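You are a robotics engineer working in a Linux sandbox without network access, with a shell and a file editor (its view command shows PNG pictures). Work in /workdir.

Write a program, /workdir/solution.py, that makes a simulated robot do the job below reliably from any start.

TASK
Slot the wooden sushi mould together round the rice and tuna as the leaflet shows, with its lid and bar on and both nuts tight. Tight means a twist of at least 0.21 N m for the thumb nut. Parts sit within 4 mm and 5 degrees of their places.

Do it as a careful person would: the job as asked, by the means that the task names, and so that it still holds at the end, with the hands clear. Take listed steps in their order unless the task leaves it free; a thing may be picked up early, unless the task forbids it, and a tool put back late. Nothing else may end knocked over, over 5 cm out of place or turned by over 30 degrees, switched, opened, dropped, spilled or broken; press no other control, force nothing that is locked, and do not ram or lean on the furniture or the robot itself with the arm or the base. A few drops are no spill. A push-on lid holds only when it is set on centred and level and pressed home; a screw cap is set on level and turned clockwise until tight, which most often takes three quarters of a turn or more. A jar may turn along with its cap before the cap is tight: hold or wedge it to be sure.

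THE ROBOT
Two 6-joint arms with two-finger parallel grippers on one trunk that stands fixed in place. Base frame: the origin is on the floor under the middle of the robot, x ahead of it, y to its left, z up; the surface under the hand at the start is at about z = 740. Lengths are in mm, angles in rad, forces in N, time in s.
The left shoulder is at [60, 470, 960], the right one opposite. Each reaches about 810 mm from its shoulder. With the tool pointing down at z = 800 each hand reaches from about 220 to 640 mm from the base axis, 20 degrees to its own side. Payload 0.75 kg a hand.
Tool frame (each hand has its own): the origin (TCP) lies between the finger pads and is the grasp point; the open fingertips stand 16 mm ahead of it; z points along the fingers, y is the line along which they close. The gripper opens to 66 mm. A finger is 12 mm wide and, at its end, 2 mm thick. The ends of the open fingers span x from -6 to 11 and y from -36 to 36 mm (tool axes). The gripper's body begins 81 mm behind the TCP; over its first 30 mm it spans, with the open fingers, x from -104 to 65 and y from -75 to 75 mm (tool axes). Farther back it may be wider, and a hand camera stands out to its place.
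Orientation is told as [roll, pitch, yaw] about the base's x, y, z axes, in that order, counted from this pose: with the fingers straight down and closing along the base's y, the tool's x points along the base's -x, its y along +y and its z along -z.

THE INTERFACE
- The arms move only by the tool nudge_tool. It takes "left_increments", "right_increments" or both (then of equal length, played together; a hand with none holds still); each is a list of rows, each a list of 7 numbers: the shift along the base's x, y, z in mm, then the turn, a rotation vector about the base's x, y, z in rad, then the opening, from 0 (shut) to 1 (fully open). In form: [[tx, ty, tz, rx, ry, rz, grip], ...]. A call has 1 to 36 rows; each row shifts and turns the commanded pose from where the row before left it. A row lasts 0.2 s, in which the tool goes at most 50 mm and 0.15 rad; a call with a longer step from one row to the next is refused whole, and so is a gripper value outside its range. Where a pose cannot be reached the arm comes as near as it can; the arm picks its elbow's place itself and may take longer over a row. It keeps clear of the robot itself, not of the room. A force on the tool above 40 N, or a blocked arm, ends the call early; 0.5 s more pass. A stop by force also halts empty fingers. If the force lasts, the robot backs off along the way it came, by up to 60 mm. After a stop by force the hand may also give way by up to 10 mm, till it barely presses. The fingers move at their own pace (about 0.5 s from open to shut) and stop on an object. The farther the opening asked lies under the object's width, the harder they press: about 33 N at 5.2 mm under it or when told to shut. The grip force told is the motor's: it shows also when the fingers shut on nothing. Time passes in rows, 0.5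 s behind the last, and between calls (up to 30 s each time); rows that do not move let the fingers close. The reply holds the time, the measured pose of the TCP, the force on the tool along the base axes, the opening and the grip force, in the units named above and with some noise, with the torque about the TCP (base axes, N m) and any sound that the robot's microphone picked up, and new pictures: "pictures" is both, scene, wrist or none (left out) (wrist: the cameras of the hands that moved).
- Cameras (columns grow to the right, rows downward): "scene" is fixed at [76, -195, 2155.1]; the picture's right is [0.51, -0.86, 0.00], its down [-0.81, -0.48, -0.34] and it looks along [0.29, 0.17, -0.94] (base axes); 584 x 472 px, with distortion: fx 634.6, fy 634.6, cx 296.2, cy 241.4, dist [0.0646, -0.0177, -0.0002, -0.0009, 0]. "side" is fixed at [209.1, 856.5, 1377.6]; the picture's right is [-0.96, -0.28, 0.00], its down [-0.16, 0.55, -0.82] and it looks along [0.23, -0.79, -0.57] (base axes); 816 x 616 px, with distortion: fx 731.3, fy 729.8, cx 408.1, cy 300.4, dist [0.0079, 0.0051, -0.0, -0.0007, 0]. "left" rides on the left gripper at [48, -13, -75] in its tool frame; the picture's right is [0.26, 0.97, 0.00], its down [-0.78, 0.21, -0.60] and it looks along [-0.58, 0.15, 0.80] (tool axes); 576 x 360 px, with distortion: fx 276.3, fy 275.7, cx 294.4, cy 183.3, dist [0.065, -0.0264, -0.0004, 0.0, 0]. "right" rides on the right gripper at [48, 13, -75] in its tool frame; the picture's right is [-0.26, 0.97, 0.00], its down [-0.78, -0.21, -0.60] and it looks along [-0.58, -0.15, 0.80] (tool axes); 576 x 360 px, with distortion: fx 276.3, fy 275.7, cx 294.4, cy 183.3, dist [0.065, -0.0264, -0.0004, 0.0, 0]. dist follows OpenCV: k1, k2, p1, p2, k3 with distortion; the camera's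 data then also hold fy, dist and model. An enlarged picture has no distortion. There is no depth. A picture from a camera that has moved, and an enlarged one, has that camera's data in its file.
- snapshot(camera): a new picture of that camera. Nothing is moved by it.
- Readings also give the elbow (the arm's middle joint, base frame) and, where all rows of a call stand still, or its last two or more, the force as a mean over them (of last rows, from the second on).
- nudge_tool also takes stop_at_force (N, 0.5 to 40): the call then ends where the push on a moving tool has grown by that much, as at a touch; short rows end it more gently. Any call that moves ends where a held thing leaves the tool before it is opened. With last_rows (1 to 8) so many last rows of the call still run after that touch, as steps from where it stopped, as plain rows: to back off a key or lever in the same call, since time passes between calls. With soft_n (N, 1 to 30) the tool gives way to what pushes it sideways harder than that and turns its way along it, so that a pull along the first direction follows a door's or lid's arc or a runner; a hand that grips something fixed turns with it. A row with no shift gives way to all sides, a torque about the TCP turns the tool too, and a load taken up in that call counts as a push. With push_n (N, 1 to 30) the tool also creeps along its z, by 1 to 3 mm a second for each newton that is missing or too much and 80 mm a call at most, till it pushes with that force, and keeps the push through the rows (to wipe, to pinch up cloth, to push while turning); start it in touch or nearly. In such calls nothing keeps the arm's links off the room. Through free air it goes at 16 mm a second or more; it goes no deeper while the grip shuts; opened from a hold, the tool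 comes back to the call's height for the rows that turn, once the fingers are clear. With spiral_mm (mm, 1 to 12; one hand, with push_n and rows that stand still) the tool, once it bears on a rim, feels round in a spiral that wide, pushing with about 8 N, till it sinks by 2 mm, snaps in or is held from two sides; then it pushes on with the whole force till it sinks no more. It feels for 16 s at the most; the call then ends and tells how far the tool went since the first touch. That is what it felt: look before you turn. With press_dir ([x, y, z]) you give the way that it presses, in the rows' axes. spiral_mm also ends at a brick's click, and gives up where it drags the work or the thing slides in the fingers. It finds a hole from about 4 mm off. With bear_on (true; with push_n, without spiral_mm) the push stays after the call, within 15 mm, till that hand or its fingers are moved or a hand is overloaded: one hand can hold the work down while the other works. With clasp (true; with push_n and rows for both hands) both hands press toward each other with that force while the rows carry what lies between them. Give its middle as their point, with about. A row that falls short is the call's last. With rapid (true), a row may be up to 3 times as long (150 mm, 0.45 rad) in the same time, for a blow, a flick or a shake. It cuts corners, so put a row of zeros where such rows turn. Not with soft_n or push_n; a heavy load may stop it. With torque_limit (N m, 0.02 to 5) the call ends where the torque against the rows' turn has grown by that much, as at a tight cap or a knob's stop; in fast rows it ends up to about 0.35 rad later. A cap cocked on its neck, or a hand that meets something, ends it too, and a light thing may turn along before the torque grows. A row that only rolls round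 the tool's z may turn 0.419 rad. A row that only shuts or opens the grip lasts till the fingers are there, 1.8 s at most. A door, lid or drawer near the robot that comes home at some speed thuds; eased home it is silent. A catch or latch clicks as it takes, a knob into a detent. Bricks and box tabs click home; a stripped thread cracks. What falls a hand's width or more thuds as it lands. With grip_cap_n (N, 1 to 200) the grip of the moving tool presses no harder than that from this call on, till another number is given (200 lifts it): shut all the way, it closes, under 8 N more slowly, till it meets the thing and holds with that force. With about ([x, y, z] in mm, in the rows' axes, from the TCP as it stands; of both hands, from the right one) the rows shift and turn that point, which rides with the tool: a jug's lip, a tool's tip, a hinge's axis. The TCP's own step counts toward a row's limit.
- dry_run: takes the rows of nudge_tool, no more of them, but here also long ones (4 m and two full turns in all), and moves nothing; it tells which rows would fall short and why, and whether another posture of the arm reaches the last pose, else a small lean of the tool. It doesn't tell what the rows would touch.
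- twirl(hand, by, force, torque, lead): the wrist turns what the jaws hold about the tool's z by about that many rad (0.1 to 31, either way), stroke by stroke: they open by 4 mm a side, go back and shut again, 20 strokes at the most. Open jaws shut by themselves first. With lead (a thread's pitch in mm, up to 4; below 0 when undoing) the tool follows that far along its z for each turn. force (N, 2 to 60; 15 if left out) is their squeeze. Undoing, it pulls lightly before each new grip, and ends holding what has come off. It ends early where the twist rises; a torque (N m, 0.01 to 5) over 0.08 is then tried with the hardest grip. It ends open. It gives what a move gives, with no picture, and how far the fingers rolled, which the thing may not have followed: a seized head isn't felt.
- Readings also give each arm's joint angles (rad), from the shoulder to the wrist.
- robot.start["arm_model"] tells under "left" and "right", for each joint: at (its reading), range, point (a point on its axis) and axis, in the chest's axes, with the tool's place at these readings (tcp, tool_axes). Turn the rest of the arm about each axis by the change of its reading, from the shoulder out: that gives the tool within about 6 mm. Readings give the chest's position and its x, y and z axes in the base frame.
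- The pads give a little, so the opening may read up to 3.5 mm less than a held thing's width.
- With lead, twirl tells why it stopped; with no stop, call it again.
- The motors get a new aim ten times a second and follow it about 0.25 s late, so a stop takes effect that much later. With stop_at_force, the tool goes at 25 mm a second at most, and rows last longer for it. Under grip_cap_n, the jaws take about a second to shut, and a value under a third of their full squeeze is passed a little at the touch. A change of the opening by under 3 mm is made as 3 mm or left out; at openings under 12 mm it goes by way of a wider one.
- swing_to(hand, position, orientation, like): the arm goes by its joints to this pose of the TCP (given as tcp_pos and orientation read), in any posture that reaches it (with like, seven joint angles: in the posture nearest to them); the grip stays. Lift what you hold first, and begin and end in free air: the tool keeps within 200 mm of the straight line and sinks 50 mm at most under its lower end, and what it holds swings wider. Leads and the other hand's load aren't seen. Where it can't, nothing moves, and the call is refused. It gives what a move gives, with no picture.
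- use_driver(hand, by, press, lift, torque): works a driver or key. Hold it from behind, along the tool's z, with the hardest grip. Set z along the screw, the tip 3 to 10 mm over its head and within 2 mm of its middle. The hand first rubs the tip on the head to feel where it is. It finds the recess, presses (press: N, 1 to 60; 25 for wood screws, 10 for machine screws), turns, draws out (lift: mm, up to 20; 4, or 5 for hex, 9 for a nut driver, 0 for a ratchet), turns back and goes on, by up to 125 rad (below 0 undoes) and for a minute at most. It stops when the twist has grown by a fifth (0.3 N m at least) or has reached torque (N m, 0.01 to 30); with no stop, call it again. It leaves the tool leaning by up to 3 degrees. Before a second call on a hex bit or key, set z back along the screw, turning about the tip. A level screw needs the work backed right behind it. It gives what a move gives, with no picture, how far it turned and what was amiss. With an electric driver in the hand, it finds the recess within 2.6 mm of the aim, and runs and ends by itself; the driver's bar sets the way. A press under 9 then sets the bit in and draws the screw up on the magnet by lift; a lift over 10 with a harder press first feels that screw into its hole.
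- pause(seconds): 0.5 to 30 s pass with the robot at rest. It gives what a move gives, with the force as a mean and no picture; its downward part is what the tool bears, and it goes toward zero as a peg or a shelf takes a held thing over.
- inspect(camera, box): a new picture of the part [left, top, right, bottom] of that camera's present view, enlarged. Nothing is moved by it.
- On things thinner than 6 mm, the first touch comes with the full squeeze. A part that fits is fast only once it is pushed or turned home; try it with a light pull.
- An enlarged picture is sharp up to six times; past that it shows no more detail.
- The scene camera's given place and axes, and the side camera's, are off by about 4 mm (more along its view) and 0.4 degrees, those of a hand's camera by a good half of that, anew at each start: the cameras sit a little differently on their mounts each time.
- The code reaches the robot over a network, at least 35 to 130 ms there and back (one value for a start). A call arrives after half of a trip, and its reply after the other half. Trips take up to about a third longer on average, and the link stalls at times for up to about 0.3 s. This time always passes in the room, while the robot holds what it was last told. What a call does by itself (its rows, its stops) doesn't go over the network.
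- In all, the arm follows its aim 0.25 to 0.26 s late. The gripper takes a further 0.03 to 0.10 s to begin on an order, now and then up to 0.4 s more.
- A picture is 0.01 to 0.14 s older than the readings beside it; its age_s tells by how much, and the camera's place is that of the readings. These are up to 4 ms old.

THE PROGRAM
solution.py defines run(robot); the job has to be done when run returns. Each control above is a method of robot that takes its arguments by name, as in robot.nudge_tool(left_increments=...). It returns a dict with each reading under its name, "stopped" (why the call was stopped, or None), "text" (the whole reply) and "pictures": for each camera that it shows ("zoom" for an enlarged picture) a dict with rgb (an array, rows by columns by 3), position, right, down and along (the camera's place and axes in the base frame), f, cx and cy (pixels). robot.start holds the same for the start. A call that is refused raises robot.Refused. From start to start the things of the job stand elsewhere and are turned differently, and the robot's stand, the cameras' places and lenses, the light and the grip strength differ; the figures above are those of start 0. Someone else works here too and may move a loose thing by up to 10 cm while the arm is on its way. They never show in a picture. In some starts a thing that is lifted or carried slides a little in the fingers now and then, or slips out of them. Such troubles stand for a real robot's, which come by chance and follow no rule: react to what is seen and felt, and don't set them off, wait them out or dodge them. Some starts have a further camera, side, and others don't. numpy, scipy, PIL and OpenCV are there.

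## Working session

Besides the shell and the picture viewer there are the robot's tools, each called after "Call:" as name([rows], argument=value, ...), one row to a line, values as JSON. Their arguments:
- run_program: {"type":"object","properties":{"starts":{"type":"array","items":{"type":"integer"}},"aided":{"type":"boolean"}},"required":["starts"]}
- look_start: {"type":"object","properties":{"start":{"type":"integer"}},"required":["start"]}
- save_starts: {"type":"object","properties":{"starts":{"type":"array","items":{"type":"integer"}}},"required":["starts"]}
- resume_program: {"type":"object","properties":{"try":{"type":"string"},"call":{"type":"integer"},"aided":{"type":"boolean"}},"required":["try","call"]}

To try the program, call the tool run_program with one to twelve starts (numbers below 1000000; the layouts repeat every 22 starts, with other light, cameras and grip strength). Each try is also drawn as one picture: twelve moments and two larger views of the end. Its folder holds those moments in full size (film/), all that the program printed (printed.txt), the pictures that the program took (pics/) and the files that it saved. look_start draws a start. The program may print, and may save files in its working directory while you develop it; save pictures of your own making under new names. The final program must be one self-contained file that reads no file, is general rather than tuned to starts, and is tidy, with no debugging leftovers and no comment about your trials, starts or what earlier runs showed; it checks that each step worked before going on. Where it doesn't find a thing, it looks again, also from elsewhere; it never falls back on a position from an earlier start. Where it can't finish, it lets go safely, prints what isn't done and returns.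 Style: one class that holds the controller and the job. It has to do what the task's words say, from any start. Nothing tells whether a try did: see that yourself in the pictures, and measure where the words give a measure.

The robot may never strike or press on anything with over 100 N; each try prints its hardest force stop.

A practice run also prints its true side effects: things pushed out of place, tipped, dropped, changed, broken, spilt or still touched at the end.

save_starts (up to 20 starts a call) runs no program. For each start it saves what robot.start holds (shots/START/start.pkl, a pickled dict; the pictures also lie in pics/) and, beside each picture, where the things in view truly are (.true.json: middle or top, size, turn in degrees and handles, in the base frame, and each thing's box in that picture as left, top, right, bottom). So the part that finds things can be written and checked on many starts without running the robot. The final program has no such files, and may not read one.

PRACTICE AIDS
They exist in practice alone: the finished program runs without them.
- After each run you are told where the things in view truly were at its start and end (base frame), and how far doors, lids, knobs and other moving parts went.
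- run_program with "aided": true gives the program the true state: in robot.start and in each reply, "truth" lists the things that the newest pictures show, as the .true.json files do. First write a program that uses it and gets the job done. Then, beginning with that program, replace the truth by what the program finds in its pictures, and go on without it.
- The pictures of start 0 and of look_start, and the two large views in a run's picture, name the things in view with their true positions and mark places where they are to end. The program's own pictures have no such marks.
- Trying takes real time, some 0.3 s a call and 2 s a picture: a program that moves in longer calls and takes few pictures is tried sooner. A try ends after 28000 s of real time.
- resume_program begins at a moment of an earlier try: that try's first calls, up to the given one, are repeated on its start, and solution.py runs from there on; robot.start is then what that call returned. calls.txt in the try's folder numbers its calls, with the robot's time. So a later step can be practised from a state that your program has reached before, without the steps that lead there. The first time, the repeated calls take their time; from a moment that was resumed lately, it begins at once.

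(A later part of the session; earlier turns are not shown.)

```bash
cd /workdir; sed -n 1560,1940p dev/main.py
```

```text
        self.set_grip(arm, gap)
        self.go(arm, hand(50), pace=12)
        self.glide(arm, hand(25), 25 * back)
        self.find_again(arm, part)
        for attempt in range(8):
            self.glide(arm, hand(), 25 * back, learn=0.006)
            self.find_again(arm, part)
            miss = np.abs((self.where(arm) - hand())[:3, 3])
            self.log('  close_in', (self.where(arm) - hand())[:3, 3])
            if (miss < np.array([1.5, 1.5, 0.8]) * (1 + attempt / 4)).all():
                return
            if attempt and miss[2] > 5:
                break
        raise Setback(f'the fingers do not get round the {part.name}')

    def slide_doubt(self, arm):
        across = carried(self.relation(arm, arm.held)[0])
        return across @ SLID @ across.T

    def holding(self, arm):
        return arm.gap > arm.grasp.width - 6

    def check_hold(self, arm, around=None):
        """Makes sure that the part is still in the fingers, and looks whether it has slid there; False if unseen.

        Given points to look at, the other hand's camera looks too.
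        """
        part = arm.held
        if not self.holding(arm):
            raise Setback(f'the {part.name} is not in the fingers')
        seen = [self.sight(arm.camera, part, self.slide_doubt(arm))]
        if around is not None:
            seen.append(self.sight(self.other(arm).camera, part, self.slide_doubt(arm), around))
            if not any(seen):
                self.find_in_hand(arm)
        self.log('  hold', seen, arm.gap, offset(np.eye(4), pose(turn=DOWN) @ self.relation(part, arm)[0]) * np.repeat((1, 57.3), 3))
        return any(seen)

    def find_in_hand(self, arm):
        """Looks whether the held part has slid or swung far in the fingers."""
        part, frame, tips = arm.held, self.relation(arm, arm.held)[0], pose(FINGERTIP)
        sights = self.sights([self.other(arm).camera], self.corners([part], 60)) + self.sights([arm.camera], None)
        frames = [tips @ pose(turn=Y * swing) @ inverse(tips) @ frame @ pose(X * shift)
                  for swing in np.linspace(-1.1, 1.1, 11) for shift in (-30, -15, 0, 15, 30)]
        best = max((self.trial(part, (arm, each, carried(each) @ SLID @ carried(each).T), sights) for each in frames),
                   key=lambda find: find.merit)
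        self.log('  IN HAND', best.merit, offset(frame, best.guess[1]) * np.repeat((1, 57.3), 3))
        if best.merit > FAIR:
            self.place(part, *best.guess)
            raise Setback(f'the {part.name} has swung in the fingers')

    def grip(self, arm, part, grasp, back=Z):
        """Shuts the fingers on a part, coming from this side."""
        self.close_in(arm, part, grasp.askew, grasp.gap, back)
        self.set_grip(arm, 0, HOLDS[part.name].squeeze)
        if not -6 < arm.gap - grasp.width < 4:
            raise Setback(f'the fingers have missed the {part.name}')
        arm.held, arm.grasp, part.seat = part, grasp, None
        part.model = part.model if grasp.quarters else SQUEEZED.get(part.name, part.model)
        self.attach(part, arm)
        # The fingers bring the part into their middle and square it.
        line = part.rest[:3, :3] @ grasp.square[:3, 1]
        square = Rotation.align_vectors([Y], [line])[0].as_matrix()
        part.rest = pose(FINGERTIP, square) @ pose(-FINGERTIP) @ part.rest
        part.rest[1, 3] -= apply(part.rest, grasp.square[:3, 3])[1]
        across = carried(part.rest)
        self.loosen(part, across @ spread(0.6, (0.8, 0.8, 0.5)) @ across.T * (1 + 30 * abs(grasp.roll)) ** 2)

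    def pick(self, arm, part, grasp):
        self.grip(arm, part, grasp)
        self.go(arm, lifted(self.where(arm), 35), pace=5)
        self.check_hold(arm)
        self.look(arm.camera)

    def hand_over(self, giver, seat):
        """Has the other hand take a part that had fallen over by its top, and returns that hand."""
        part, taker, hold = giver.held, self.other(giver), self.relation(giver.held, giver)[0]
        grasp, frame = self.meeting(giver, part, hold, giver.grasp.width, seat) or (None, None)
        if not grasp:
            raise Setback(f'the other hand cannot take the {part.name}')
        self.log('HANDOVER', grasp.square[:3, 3], round(grasp.pitch, 2), (frame @ hold)[:3, 2:].T, (frame @ grasp.square)[:3, 2:].T)
        self.park(taker)
        self.travel(giver, frame @ hold)
        self.loosen(part, self.slide_doubt(giver) / 50)
        self.check_hold(giver)
        try:
            self.grip(taker, part, grasp, -(frame @ grasp.square)[:3, 2])
        finally:
            self.film(part)
            free, width = (giver, giver.grasp.width) if taker.held else (taker, grasp.width)
            free.held = None
            self.set_grip(free, width + OPENING)
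            self.go(free, self.where(free) @ pose(-70 * Z), pace=5)
        self.check_hold(taker)
        self.park(giver)
        self.watch(giver)
        return taker

    def inspect_work(self, arm, part):
        """Looks at a part that was just let go through both hands' cameras; True if one of them finds it."""
        found = self.sight(self.other(arm).camera, part, SETTLED, self.corners([part], 35))
        return self.sight(arm.camera, part, SETTLED * (not found)) or found

    def carrying(self, arm, seat, rise=0.0):
        """The hand's pose at which the part that it holds is this high over the seat."""
        return self.where(seat.on) @ lifted(seat.goal, rise) @ self.relation(arm.held, arm)[0]

    def astray(self, part, seat, rise=0.0):
        """How far each corner of the part is from its place, along the axes of what it is to sit on."""
        return apply(self.relation(seat.on, part)[0], part.model.box) - apply(lifted(seat.goal, rise), part.model.box)

    def align(self, arm, seat):
        """Holds the part right over its seat."""
        part, lead = arm.held, self.where(seat.on)[:3, :3] @ seat.lead
        for attempt in range(12):
            if not self.glide(arm, self.carrying(arm, seat, seat.hover), lead, learn=0.008 if attempt else 0.02):
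                raise Setback(f'the {part.name} has met something over its place')
            limit = seat.fit * (1 + attempt / 8)
            first = np.abs(self.astray(part, seat, seat.hover)).max(0)
            if attempt % 4 == 0 or first[:2].max() < limit:
                self.check_hold(arm, self.corners([part], 35))
                miss = np.abs(self.astray(part, seat, seat.hover)).max(0)
                self.log('  align', attempt, first, miss)
                if miss[:2].max() < limit and miss[2] < 3:
                    return

    def lower(self, arm, seat, bottom):
        """Lowers the part from its hover in short steps, and wiggles it where it is held up."""
        def lag():
            self.log('  lower', round(rise), self.astray(arm.held, seat, rise).mean(0), np.abs(self.astray(arm.held, seat, rise)).max(0), self.reply[arm.name + '_contact_force'])
            return self.astray(arm.held, seat, rise)[:, 2].mean()

        for rise in np.linspace(seat.hover, bottom, int((seat.hover - bottom) / 5) + 2)[1:]:
            self.go(arm, self.carrying(arm, seat, rise), pace=2.0, learn=0)
            if lag() < 2.2 or not seat.entry:
                self.learn(arm, 0.005 * (rise > seat.entry))
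                self.jolt((0 < rise < seat.entry) / 30)
                continue
            self.jolt()
            if rise + lag() < seat.entry - 10 or not any(
                    self.wiggle(arm, self.carrying(arm, seat, rise - radius), radius) and lag() < 2.2
                    for radius in (1.5, 2.5, 3.5)):
                break

    def check_base(self, arm):
        """Makes sure where the base is, first of all through the camera of the hand that watches this one."""
        if not any(self.sight(camera, self.base, NUDGED, self.corners([self.base], 20))
                   for camera in (self.other(arm).camera, self.scene, arm.camera)):
            raise Setback('the base is not where it was')

    def let_go(self, arm, parent):
        """Opens the fingers and lifts the hand off."""
        part, arm.held = arm.held, None
        part.model = MODELS[part.name]
        self.attach(part, parent)
        self.set_grip(arm, arm.grasp.width + (OPENING if arm.grasp.width > 20 else RELEASE))
        self.withdraw(arm)
        self.loosen(part, spread(1, 1))

    def set_down(self, arm, seat):
        """Sets the part into its seat and lets go of it."""
        part = arm.held
        self.travel(arm, pose(self.where(seat.on)[:3, :3] @ seat.lead) @ self.carrying(arm, seat, seat.hover + 5))
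        self.loosen(part, self.slide_doubt(arm) / 50)
        if seat.step:
            self.check_base(arm)
        self.check_hold(arm, self.corners([part], 60))
        part.seat = seat if seat.step else None
        for _ in range(3):
            self.align(arm, seat)
            self.lower(arm, seat, self.drop(seat, self.relation(part, arm)[0]))
            if seat.entry:
                self.check_base(arm)
            self.loosen(part, self.slide_doubt(arm) / 50)
            seen, miss = self.check_hold(arm, self.corners([part], 35)), self.astray(part, seat)
            bottom = self.drop(seat, self.relation(part, arm)[0])
            self.log('  down', miss.mean(0), np.abs(miss).max(0), 'bottom', bottom)
            self.film(part)
            deep = miss[:, 2].max() < max(bottom + 6 * (miss[:, 2].mean() < bottom + 2.5), seat.entry - 4)
            if not seat.step or seen and deep and norm(miss.mean(0)[:2]) < seat.slack + 2:
                break
            self.go(arm, self.carrying(arm, seat, seat.hover + 5), pace=4, learn=0)
        else:
            raise Setback(f'the {part.name} does not go in')
        for _ in range(3):
            # Fingertips below the floor would push the food aside as they open.
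            excess = seat.floor - apply(self.relation(seat.on, arm)[0], fingers(12).probes)[:, 2].min()
            self.log('  excess', excess)
            if excess > 0.5:
                self.go(arm, lifted(self.where(arm), excess), pace=0.7, learn=0)
        self.let_go(arm, seat.on)
        fall = max(miss[:, 2].mean() - 3, 0)
        self.loosen(part, spread((0, 0, fall / 2), (0, fall / 8, 0)))
        self.jolt(0.2 * bool(seat.entry))
        found = self.inspect_work(arm, part)
        self.log('  RELEASED', part.name, found, offset(seat.goal, self.relation(seat.on, part)[0]) * np.repeat((1, 57.3), 3))
        if not found:
            raise Setback(f'the {part.name} is not where it was let go')

    def pressing(self, part, along):
        """An arm, and its pose with the shut fingertips on the part's top, at most so far along it."""
        options, obstacles, pitches = [], self.obstacles(part), np.linspace(-0.6, 0.6, 9)
        for arm, share, spin, pitch in itertools.product(self.arms, (1, 0.5, 0), spins('bar'), pitches):
            tips = pinch((share * along, 0, HOLDS[part.name].top + 5 * abs(pitch)), spin, pitch)
            hand = self.where(part) @ tips @ pose(-FINGERTIP)
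            far = norm(offset(self.where(arm), hand) * np.repeat((1, 60), 3))
            options.append((self.strain(arm, hand) + 4 * pitch ** 2 + 8 * (1 - share) + far / 40, arm, hand))
        for cost, arm, hand in sorted(options, key=lambda option: option[0]):
            if cost < np.inf and self.feasible(arm, hand, 0, obstacles, 4):
                return arm, hand
        raise Setback(f'no hand can press the {part.name} home')

    def press_home(self, part):
        """Presses a part that stands proud in its seat down with the shut fingers, unless it leans out of it."""
        for depth in (5, 9, 13, 17):
            miss = offset(part.seat.goal, self.relation(self.base, part)[0])
            home = miss[2] < 1.5 and self.astray(part, part.seat)[:, 2].max() < 2.6
            if home or abs(miss[3]) > 0.14 and part.name != 'bar':
                return
            arm, hand = self.pressing(part, HOLDS[part.name].reach * np.clip(-miss[4] / 0.012, -1, 1))
            self.watch(self.other(arm))
            self.set_grip(arm, 0)
            self.travel(arm, lifted(hand, 30))
            self.glide(arm, lifted(hand, 3), 20 * Z)
            pressed = pose(self.where(part)[:3, 0] * np.clip(-3 * miss[0], -4, 4) - Z * (depth + miss[2])) @ hand
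            self.go(arm, pressed, pace=2.0, learn=0)
            self.log('  press', depth, (self.where(arm) - hand)[:3, 3], self.reply[arm.name + '_contact_force'])
            self.wiggle(arm, pressed, 2.0)
            self.log('  press', (self.where(arm) - hand)[:3, 3], self.reply[arm.name + '_contact_force'])
            self.go(arm, lifted(hand, 8), pace=4)
            self.withdraw(arm)
            doubt = spread((1, 0.5, 1), 1) + np.diag(miss ** 2) / 2
            self.place(part, self.base, moved(part.seat.goal, miss / 2), doubt)
            self.jolt()
            self.check_base(arm)
            found = self.inspect_work(arm, part)
            self.log('  PRESSED', part.name, found, offset(part.seat.goal, self.relation(self.base, part)[0]) * np.repeat((1, 57.3), 3))
            if not found:
                raise Setback(f'the {part.name} is not where it was pressed')

    def risen(self, wall, sights):
        """Whether the pictures show a fitted wall standing proud again; if so, it is taken to stand there."""
        finds = [self.trial(wall, (self.base, lifted(wall.seat.goal, rise), SLOTTED), sights)
                 for rise in range(0, 25, 4)]
        best = max(finds, key=lambda find: find.merit + 0.04 * (find is finds[0]))
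        proud = offset(wall.seat.goal, best.guess[1])[2] > 2.5
        self.log('  RISEN' if proud else '  home', wall.name, [(round(f.merit * 100), round(offset(wall.seat.goal, f.guess[1])[2])) for f in finds])
        if proud:
            self.place(wall, *best.guess)
        return proud

    def keep_walls_home(self):
        """Presses down the fitted walls that have risen, as they can when a part that jams is drawn out."""
        for arm in self.arms:
            self.watch(arm)
        for arm in self.arms:
            self.check_base(arm)
        sights = self.sights([arm.camera for arm in self.arms], self.corners([self.base], 20))
        for wall in [wall for wall in reversed(self.fitted_walls()) if self.risen(wall, sights)]:
            self.press_home(wall)
            if not self.sits(wall, 2):
                raise Setback(f'the {wall.name} has risen and does not go home')

    def spots(self, part, quarters):
        """Level places for a part, as (support, pose on it): for a nut the fitted bar, else the board and table."""
        turns = [level(part.model, (0, 0, 0), turn, quarters) for turn in spins('nut')]
        for bar in self.parts:
            if (bar.name, part.name, quarters) == ('bar', 'nut', 0) and bar.done:
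                return [(bar, pose((x, 0, bar.model.high[2])) @ turn) for x in range(-60, 61, 20) for turn in turns]
        found, edge = [], self.board.model.high
        for x, y, turn in itertools.product(range(-500, 501, 25), range(-250, 126, 25), turns):
            corners = np.abs(apply(turn, part.model.box) + (x, y, 0))[:, :2]
            if (corners < edge[:2] - 8).all() or (corners > edge[:2] + 20).all(0).any():
                found.append((self.board, pose((x, y, edge[2] * (corners < edge[:2]).all())) @ turn))
        return found

    def free_spot(self, arm, part, hold, grasp, seat):
        """A spot for a part that is held so, from where a hand can take it on well to this seat; or None."""
        above, options = lifted(self.where(self.base) @ seat.goal, seat.hover) @ pose(turn=DOWN), []
        next_arm = min(self.arms, key=lambda each: norm(apply(above, WRIST) - each.shoulder) - 70 * (each is arm))
        spots, now = self.spots(part, grasp.quarters), self.where(part) @ hold
        on, under = spots[0][0], self.where(spots[0][0])
        for _, goal in spots:
            hand, again = under @ goal @ hold, pose((under @ goal)[:3, 3], DOWN)
            options.append((self.strain(arm, hand) + 2 * self.strain(next_arm, again, 150)
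                            + norm(hand[:3, 3] - now[:3, 3]) / 100 + (1 - hand[:3, 1] @ now[:3, 1]), goal))
        others = [(model, frame) for model, frame in self.obstacles(part, self.board, on) if model is not DESK]
        for cost, goal in sorted(options, key=lambda option: option[0]):
            back, room = inverse(under @ goal), 22 if on is self.board else 10
            spot = Record(on=on, goal=goal, step=None, entry=0, hover=8, lead=25 * Z, fit=room / 4, floor=0)
            if (cost < np.inf and all(separation(part.model, model, back @ frame) > room for model, frame in others)
                    and self.fits_in(arm, part, spot, hold, grasp.width)):
                self.log('  spot', (under @ goal)[:3, 3], cost)
                return spot
        return None

    def put_aside(self, arm, seat):
        """Puts the held part down where a hand can take it on well to this seat."""
        spot = self.free_spot(arm, arm.held, self.relation(arm.held, arm)[0], arm.grasp, seat)
        if not spot:
            raise Setback(f'there is no room to put the {arm.held.name} down')
        self.set_down(arm, spot)

    def deliver(self, arm, seat):
        """Sets the held part into the seat, turned the way that suits the hand's hold, or aside if no way does."""
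        hold = self.relation(arm.held, arm)[0]
        for _, turned in sorted(self.fittings(arm, hold, seat), key=lambda option: option[0]):
            if self.fits_in(arm, arm.held, turned, hold, arm.grasp.width, -2):
                return self.set_down(arm, turned)
        return self.put_aside(arm, seat)

    # -------------------------------------------------------------- bringing the base within reach

    def base_is_ready(self):
        """Whether the base lies flat on the table, before the board and along it."""
        flat = self.relation(self.board, self.base)[0]
        beyond = apply(flat, self.base.model.box)[:, 1].max() - self.board.model.low[1]
        self.log('ready?', beyond, flat[:3, 3], np.degrees(rotvec(flat)))
        return -35 < beyond < -1 and abs(flat[1, 0]) < 0.15

    def route(self):
        """Poses in which the base slides off the board, to lie before it and along it, past the other parts."""
        board, flat = self.where(self.board), self.relation(self.board, self.base)[0]
        deck = strung(np.array([DECK.high[0], -400, 0]), np.array([DECK.high[0], 400, 0]))[::4]
        points = [apply(self.where(part), part.model.probes[::3]) for part in self.parts
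                  if part not in (self.base, self.board)]
        points = apply(inverse(board), np.concatenate([deck, *points])) @ (1, 1j, 0)
        start, half = np.r_[flat[:2, 3], 150 * heading(flat[:, 0])], self.base.model.high
        middle, front = apply(inverse(board), (270, -30, 0))[0], self.board.model.low[1] - half[1] - 12

        def judge(turn, tries):
            paths = bent(start, np.array([middle, front, 150 * turn]) + tries[:, None, 6:] * X, tries[:, :6], 17)
            local = (points - paths @ [[1], [1j], [0]]) * np.exp(-1j * paths[..., 2:] / 150)
            gaps = np.maximum(abs(local.real) - half[0], abs(local.imag) - half[1])
            return (((15 - gaps.min(2)).clip(0) ** 2).sum(1) / 30 + norm(np.diff(paths, axis=1)).sum(1) / 40
                    + (tries[:, 6] / 25) ** 2 + np.diff(paths[..., 1]).clip(0).sum(1) / 10), paths

        routes = [judge(turn, least(lambda tries: judge(turn, tries)[0], np.full(7, 40.0), self.random)[None])
                  for turn in (-np.pi, 0, np.pi) if abs(150 * turn - start[2]) < 300]
        path = min(routes, key=lambda route: route[0][0])[1][0]
        self.log('route', path[0], path[-1])
        tilt = rotvec(pose(turn=-Z * start[2] / 150) @ flat)
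        return [board @ pose((x, y, flat[2, 3] * left), Z * turn / 150) @ pose(turn=tilt * left)
                for (x, y, turn), left in zip(path, np.linspace(1, 0, len(path)))]

    def post_holds(self, frames, facing):
        """Each hand's pose on a post, in the base's frame, that is good at all these poses of the base; or None."""
        found, obstacles = {}, [self.obstacles(self.base) + [(self.base.model, frame)] for frame in frames]
        for arm in self.arms:
            holds = [(4 * pitch ** 2, pinch((POST * arm.side * facing, 0, 66), spin, pitch))
                     for spin in spins('nut') for pitch in np.linspace(-0.8, 0.8, 9)]
            holds = [(cost + max(self.strain(arm, frame @ hold) for frame in frames), hold) for cost, hold in holds]
            for cost, hold in sorted(holds, key=lambda option: option[0]):
                if cost == np.inf:
                    return None
                angles = np.array([self.aim(arm, frame @ hold) for frame in frames])
                if np.ptp(angles[:, 5]) < 3 and all(self.feasible(arm, frame @ hold, 45, near, 8)
                                                    for frame, near in zip(frames, obstacles)):
                    found[arm] = hold
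                    self.log('post', arm.name, cost, np.arccos(-hold[2, 2]))
                    obstacles = [near + self.arm_solids(arm, each) for near, each in zip(obstacles, angles)]
                    break
            else:
                return None
        return found

    def slide_base(self):
        """Slides the base by its two posts toward where both hands reach all of it, as far as one grasp serves."""
        route = self.route()
        facing = np.sign(route[-1][1, 0])
        for count in (17, 11, 7, 4):
            holds = self.post_holds([route[0], route[count // 2], route[count - 1]], facing)
            if holds:
                break
        else:
            raise Setback('the hands cannot take the posts of the base')
        route = route[:count]
        self.log('stage', count)
        for arm in self.arms:
            self.close_in(arm, self.base, holds[arm], 45)
        for arm in self.arms:
```

```bash
cd /workdir; sed -n 1940,2320p dev/main.py
```

```text
        for arm in self.arms:
            self.set_grip(arm, 0)
        self.log('posts', [arm.gap for arm in self.arms])
        if min(arm.gap for arm in self.arms) < 12:
            raise Setback('a hand has missed its post')
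        holds = {arm: self.relation(self.base, arm)[0] for arm in self.arms}
        posts = np.array([holds[arm][:3, 3] for arm in self.arms])
        lead, last = np.zeros(3), {arm: arm.angles for arm in self.arms}
        for frame in [*route[1:], *[route[-1]] * 3]:
            drawn = pose(frame[:3, 3] + lead * (1, 1, 0), Z * lead[2]) @ pose(turn=frame[:3, :3])
            ends = {arm: self.aim(arm, self.reachable(arm, drawn @ holds[arm]), last[arm]) for arm in self.arms}
            whole = self.send({arm: self.commands(arm, np.linspace(last[arm], ends[arm], 5)[1:]) for arm in self.arms})
            last = ends
            wanted, hands = apply(frame, posts), np.array([self.where(arm)[:3, 3] for arm in self.arms])
            askew = wrap(heading(wanted[0] - wanted[1]) - heading(hands[0] - hands[1]))
            miss = np.r_[(wanted - hands).mean(0)[:2], askew]
            lead = (lead + 0.6 * miss).clip((-40, -40, -0.25), (40, 40, 0.25))
            self.log('  slide', miss * (1, 1, 57.3), (wanted - hands)[:, 2], lead * (1, 1, 57.3), [self.reply[arm.name + '_contact_force'] for arm in self.arms], [arm.gap for arm in self.arms])
            if not whole or min(arm.gap for arm in self.arms) < 12:
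                break
        self.send({arm: self.commands(arm, [arm.angles] * 3) for arm in self.arms})
        frame = pose(-np.r_[miss[:2], 0]) @ frame @ pose(turn=Z * (np.pi * (frame[1, 0] < 0) - miss[2]))
        self.place(self.base, self.board, inverse(self.where(self.board)) @ frame, spread(5, 2))
        for arm in self.arms:
            self.set_grip(arm, 45)
        for arm in self.arms:
            self.go(arm, lifted(self.where(arm), 95), pace=10)
            self.set_grip(arm, FULL_GAP)
        for arm in self.arms:
            self.watch(arm)
        for camera in (self.scene, self.left.camera, self.right.camera):
            self.look(camera, self.corners([self.base]))

    # -------------------------------------------------------------- the nuts

    def round_nut(self, arm, nut, roll, rise=0.0):
        """The hand's pose round a nut on its stud, with the wrist rolled so far clockwise from its middle."""
        hand = self.where(self.base) @ pinch(nut.seat.step.goal[:3, 3] + Z * (FINGERTIP[2] + 0.5 + rise), 0, 0)
        return hand @ pose(turn=Z * (roll - self.clockwise(arm)[5] * self.aim(arm, hand)[5]))

    def clockwise(self, arm):
        """The change of the joints that rolls the hand clockwise by one rad."""
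        return np.eye(6)[5] * np.sign(forward(arm.chain, arm.angles)[1][5, 5])

    def roll(self, arm, by, **options):
        path = arm.target + np.outer(np.linspace(0, by, int(abs(by) / 0.135) + 2)[1:], self.clockwise(arm))
        return self.follow(arm, list(path), 0, **options)

    def grip_nut(self, arm, nut, squeeze, depth=0.0):
        """Centres the fingers on the nut, so that they do not push the mould, and shuts them.

        With some depth it lies that much farther along the pads, which then bear more twist.
        """
        for attempt in range(6):
            hand = self.round_nut(arm, nut, -STROKE) @ pose(-depth * X)
            miss = (self.where(arm) - hand)[:3, 3]
            self.log('  centre', miss)
            if (np.abs(miss) < np.array([0.7, 0.7, 1.5]) * (1 + attempt / 4)).all():
                break
            if attempt > 1 and miss[2] > 5:
                raise Setback('the fingers do not get round the nut')
            self.glide(arm, hand, 15 * Z, learn=0.008)
        self.set_grip(arm, 0, squeeze)
        if not 26 < arm.gap < 32:
            raise Setback('the fingers do not hold the nut')

    def twist(self, arm):
        return abs(np.dot(self.reply[arm.name + '_moment'], arm.reading[:3, 2]))

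    def twist_on(self, arm):
        """Twists the gripped nut on in small steps till it is tight; returns the most twist that it stood.

        The fingers' hold comes and goes as they slip over a knurl, so the steps cover a whole one.
        """
        most, gap = 0, arm.gap
        for _ in range(round(KNURL / 0.014)):
            self.follow(arm, [arm.target + 0.014 * self.clockwise(arm)] * 3, 0)
            twists = [self.twist(arm)]
            while np.mean(twists) > max(most, FIRM) and len(twists) < 3:
                self.take(self.robot.pause(seconds=0.5))
                twists.append(self.twist(arm))
            most = max(most, np.mean(twists))
            self.log('    twist', np.round(twists, 2).tolist(), round(arm.angles[5], 3), arm.gap, self.reply[arm.name + '_gripper_force'])
            if most > TIGHT or arm.gap < gap - 1.3:
                break
        return most

    def screw_tight(self, nut):
        """Turns a nut down in strokes until it resists, and then tries its twist with the hardest grip.

        The open fingers roll back high over the nut, where they cannot catch on the bar.
        """
        arm = min(self.arms, key=lambda each: self.strain(each, self.round_nut(each, nut, 0), 100))
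        gap, resists, twists = HOLDS['nut'].width + OPENING, False, []
        self.watch(self.other(arm))
        self.set_grip(arm, gap)
        for _ in range(18):
            self.travel(arm, self.round_nut(arm, nut, -STROKE, 35))
            self.check_base(arm)
            self.look(arm.camera)
            self.log('  over', self.relation(self.base, nut)[0][:3, 3], self.versus(self.base), self.versus(nut))
            if resists:
                self.grip_nut(arm, nut, 200, depth=2.5)
                twists.append(self.twist_on(arm))
                self.log('TWIST', twists[-1])
                resists = twists[-1] > SNUG
            else:
                self.grip_nut(arm, nut, 22)
                resists = not self.roll(arm, 2 * STROKE, torque_limit=SNUG)
                self.log('STROKE', _, resists, round(arm.angles[5], 2), arm.gap, self.twist(arm), self.reply[arm.name + '_contact_force'], self.relation(self.base, arm)[0][:3, 3])
            nut.seat.threaded = True
            self.set_grip(arm, gap)
            self.go(arm, lifted(self.where(arm), 40))
            self.loosen(nut, spread((0, 0, 1.5), 0))
            self.jolt(0.2)
            if max(twists, default=0) > TIGHT or sum(twist > FIRM for twist in twists) > 2:
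                break
        else:
            # Upside down, a nut drops over the thread and spins on the bar.
            upturned = max(twists, default=0) < (SNUG + FIRM) / 2
            frame = level(nut.model, nut.seat.step.goal[:3, 3] - THREAD * Z, 0, 2 * upturned)
            self.place(nut, self.base, frame, spread(0.5, 0.5))
            nut.seat = None if upturned else nut.seat
            raise Setback('the nut does not get tight')
        self.set_grip(arm, FULL_GAP)
        nut.seat.goal = lifted(nut.seat.step.goal, -THREAD)
        self.place(nut, self.base, lifted(nut.seat.goal, THREAD / 3), spread((0.3, 0.3, THREAD / 2), 0.3))
        self.jolt()
        self.check_base(arm)
        self.inspect_work(arm, nut)
        self.log('TIGHT', self.relation(self.base, nut)[0][:3, 3])

    # -------------------------------------------------------------- taking stock

    def tour(self, arm, stops):
        """Takes the hand's camera round the table, to so many places."""
        places = [(450, 0, 2.2), (520, 300, 2.9), (380, 280, 1.0), (300, 0, 1.6), (600, 120, 2.6), (620, 450, 3.1),
                  (450, 480, 3.1), (280, 400, 2.4), (270, 180, 1.2)]
        for x, y, azimuth in places[stops]:
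            self.park(self.other(arm))
            target = np.array([x, y * arm.side, TABLE + 20])
            self.stand_by(arm, self.view_pose(arm, target, arm.side * azimuth, 1.0, 360))
            yield arm.camera

    def calibrate(self):
        """Finds the parts through the scene camera, and learns each arm's errors from how they look through its own."""
        self.park_both()
        view = self.overview(self.scene)
        for part in list(self.lost):
            self.search(part, self.clues(view, part), view, closely=False)
            if self.board in self.lost:
                raise Setback('the board is not to be seen')
            view.frame, view.free = self.where(self.scene), self.free_pixels(view, self.scene)
        self.overview(self.scene)
        for arm in self.arms:
            self.find_fingertips(arm, self.photograph(arm.camera))
            for camera in self.tour(arm, slice(3)):
                self.look(camera)
            self.log(arm.name, self.state[arm.bias] * 57.3, 'doubt', np.sqrt(np.diag(self.doubt)[arm.bias]) * 57.3)
        self.clips = [(CLIPS[part.name], self.relation(self.board, part)[0])
                      for part in self.parts if part.name in CLIPS]
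        self.calibrated = True

    def track_down(self, part):
        """Looks closely for a lost part where it was last and where its colour shows, if need be from all round."""
        last, tried = self.where(part), []
        place = np.r_[apply(last, part.model.middle)[:2], TABLE]
        clue = Record(score=0.3, place=place, turn=heading(last[:, 0]), quarters=lie(last), scatter=25)
        clues = [clue] if part.parent else []
        self.park_both()
        for camera in itertools.chain([self.scene], *(self.tour(arm, slice(None)) for arm in self.arms)):
            view = self.overview(camera)
            clues += [clue for clue in self.clues(view, part)
                      if all(norm(clue.place - each.place) > 30 for each in tried)]
            self.search(part, clues, view, closely=True)
            clues, tried = [], tried + clues
            if part not in self.lost:
                break
        self.park_both()
        free = [turned for seat in self.free_seats(part) for turned in self.turns(seat)]
        for seat in free if part in self.parts else ():
            limits = seat.slack + 2, seat.slack + 2, max(seat.entry - 4, 4)
            if (np.abs(self.astray(part, seat)).max(0) < limits).all():
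                self.log('ADOPTED', part.name)
                self.attach(part, self.base)
                part.seat = seat
                break

    def recheck(self):
        """Makes sure that the loosely fitting parts of the last steps still sit right, or counts them as undone.

        Once the bar is on, they are caged.
        """
        done = [part for part in map(self.occupant, SEATS) if part and part.done]
        if any(part.name == 'bar' for part in done):
            return
        for part in [part for part in done[-3:] if part.seat.slack < 4]:
            for arm in self.arms:
                self.watch(arm)
            seen = [self.sight(camera, part, SETTLED, self.corners([part], 40))
                    for camera in (self.left.camera, self.right.camera, self.scene)]
            self.log('RECHECK', part.name, seen, np.abs(self.astray(part, part.seat)).max(0))
            part.doubtful = False in seen and True not in seen
            part.done = not part.doubtful and self.sits(part, 1.5)
        undone = [index for index, part in enumerate(done) if not part.done]
        for part in done[min(undone, default=len(done)):]:
            if not part.done or part.name != done[undone[0]].name:
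                part.seat, part.done = None, False

    def find_all(self):
        """Sees to it that the place of every part is known."""
        def find_missing():
            for part in [part for part in self.parts if part.doubtful]:
                self.lose(part)
            for part in [part for part in self.lost if part not in sought]:
                sought.append(part)
                self.track_down(part)

        sought, fresh = [], not self.calibrated
        if fresh:
            self.calibrate()
        for part in self.parts:
            part.doubtful = part.doubtful or bool(part.seat) and not (part.done or part.seat.threaded)
        find_missing()
        if not fresh:
            self.park_both()
            for part in [self.base, *self.loose()]:
                if part not in sought:
                    part.doubtful = self.sight(self.scene, part, NUDGED, self.corners([part], 60)) is False
            self.recheck()
            find_missing()

    def free_hands(self):
        """Puts down what a hand holds, in the end just where it is; notes what has slipped; lifts the hands clear."""
        for arm, part in [(arm, arm.held) for arm in self.arms if arm.held]:
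            part.failures += self.holding(arm)
            if self.holding(arm) and part.failures < 3:
                self.go(arm, lifted(self.where(arm), 30), pace=4)
                self.put_aside(arm, self.next_seat())
                continue
            if self.holding(arm):
                self.go(arm, lifted(self.where(arm), TABLE - self.corners([part])[:, 2].min()), 4, 0, stop_at_force=15)
            arm.held, part.model = None, MODELS[part.name]
            self.lose(part)
        for arm in self.arms:
            if self.where(arm)[2, 3] < TABLE + 180:
                self.set_grip(arm, min(arm.gap + RELEASE, FULL_GAP))
                self.withdraw(arm)

    # -------------------------------------------------------------- the job

    def occupant(self, seat):
        return next((part for part in self.parts if part.seat and part.seat.step is seat), None)

    def free_seats(self, part):
        return [seat for seat in SEATS if seat.kind == part.name and not self.occupant(seat)]

    def next_seat(self):
        return next((seat for seat in SEATS if not (self.occupant(seat) and self.occupant(seat).done)), None)

    def loose(self):
        return [part for part in self.parts if not part.seat and part not in (self.board, self.base)]

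    def fitted_walls(self):
        return [part for part in self.parts if 'wall' in part.name and part.done]

    def over_base(self, part, margin=0):
        points = apply(self.relation(self.base, part)[0], part.model.probes)
        return (np.abs(points[:, :2]) < self.base.model.high[:2] + margin).all(1).any()

    def sits(self, part, leeway):
        miss = np.abs(self.astray(part, part.seat)).max(0)
        self.log('  sits', part.name, miss)
        return miss[:2].max() < part.seat.slack + leeway and miss[2] < 3.5

    def install(self, seat):
        """Takes the nearest part that suits the seat into it, or to where it can be taken better.

        What lies loose on the mould comes first, and is put aside if it is not for this seat.
        """
        place = (self.where(self.base) @ seat.goal)[:3, 3]
        parts = sorted(filter(self.over_base, self.loose()), key=lambda each: -self.corners([each])[:, 2].max())
        parts += sorted((part for part in self.loose() if part.name == seat.kind),
                        key=lambda each: norm(self.where(each)[:3, 3] - place) + 300 * each.failures)
        missing = [part.name for part in self.lost if part.parent and self.over_base(part, 30)]
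        if missing or not parts:
            raise Setback(f'the {missing[0] if missing else seat.kind} is not to be found')
        part, suits = parts[0], parts[0].name == seat.kind
        if seat.kind in ('end wall', 'lid', 'bar') and not self.over_base(part):
            self.keep_walls_home()
        seat = seat if suits else next(each for each in SEATS if each.kind == part.name)
        plan = self.plan(part, seat)
        part.failures, part.doubtful = part.failures + 1, True
        if not plan:
            self.shove(part)
            self.find_all()
            return
        arm, grasp, turning = plan
        self.watch(self.other(arm))
        self.pick(arm, part, grasp)
        part.failures, part.doubtful = 0, False
        arm = self.hand_over(arm, seat) if turning else arm
        if suits and not arm.grasp.quarters:
            self.deliver(arm, seat)
        else:
            self.put_aside(arm, seat)

    def finish(self, part, tries):
        """Makes a part that is in its seat fast; one that sits badly counts as loose again."""
        if part.name == 'nut':
            self.screw_tight(part)
        elif part.name == 'bar':
            self.press_home(part)
        elif 'wall' in part.name:
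            for wall in [part, *self.fitted_walls()]:
                self.press_home(wall)
        miss = np.abs(self.astray(part, part.seat)).max(0)
        part.done = self.sits(part, min(0.2 * tries, 1))
        self.log('FINISH', part.name, part.done, miss)
        hopeless = miss[:2].max() > part.seat.slack + 2 or part.name in ('rice', 'tuna', 'lid')
        if not part.done and part.name != 'nut' and hopeless:
            part.seat = None
        elif not part.done and tries % 2:
            raise Setback(f'the {part.name} is not home')

    def assemble(self):
        """Goes through the steps that are left."""
        if self.base in self.lost:
            raise Setback('the base is not to be found')
        for _ in range(4):
            if not any(part.seat for part in self.parts) and not self.base_is_ready():
                self.slide_base()
        self.mark('ready')
        while seat := self.next_seat():
            self.tries[seat] += 1
            if self.tries[seat] % 8 == 0:
                raise Setback(f'the {seat.kind} will not sit right')
            if self.occupant(seat):
                self.finish(self.occupant(seat), self.tries[seat] - 2)
                self.mark(f'seat{SEATS.index(seat)}')
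            else:
                self.install(seat)

    def mark(self, *a):
        pass

    def work(self):
        """Does the job; after a setback it frees its hands, takes stock and goes on."""
        for arm in self.arms:
            self.anchor(arm)
        setbacks = collections.Counter()
        while max(setbacks.values(), default=0) < PATIENCE:
            try:
                self.free_hands()
                self.find_all()
                self.assemble()
                break
            except (Setback, self.robot.Refused, ValueError) as setback:
                print(f'Setback: {setback}.')
                self.log('SETBACK', setback)
                self.mark('setback%d' % sum(setbacks.values()))
                setbacks[self.next_seat()] += 1
        for _ in range(3):
            with contextlib.suppress(Setback, self.robot.Refused):
                self.free_hands()
                self.park_both()
                break
        if self.next_seat():
            print(f'Not done: {", ".join(seat.kind for seat in SEATS[SEATS.index(self.next_seat()):])}.')
        else:
            print('The mould is together and both nuts are tight.')


def run(robot):
    MouldBuilder(robot).work()
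```

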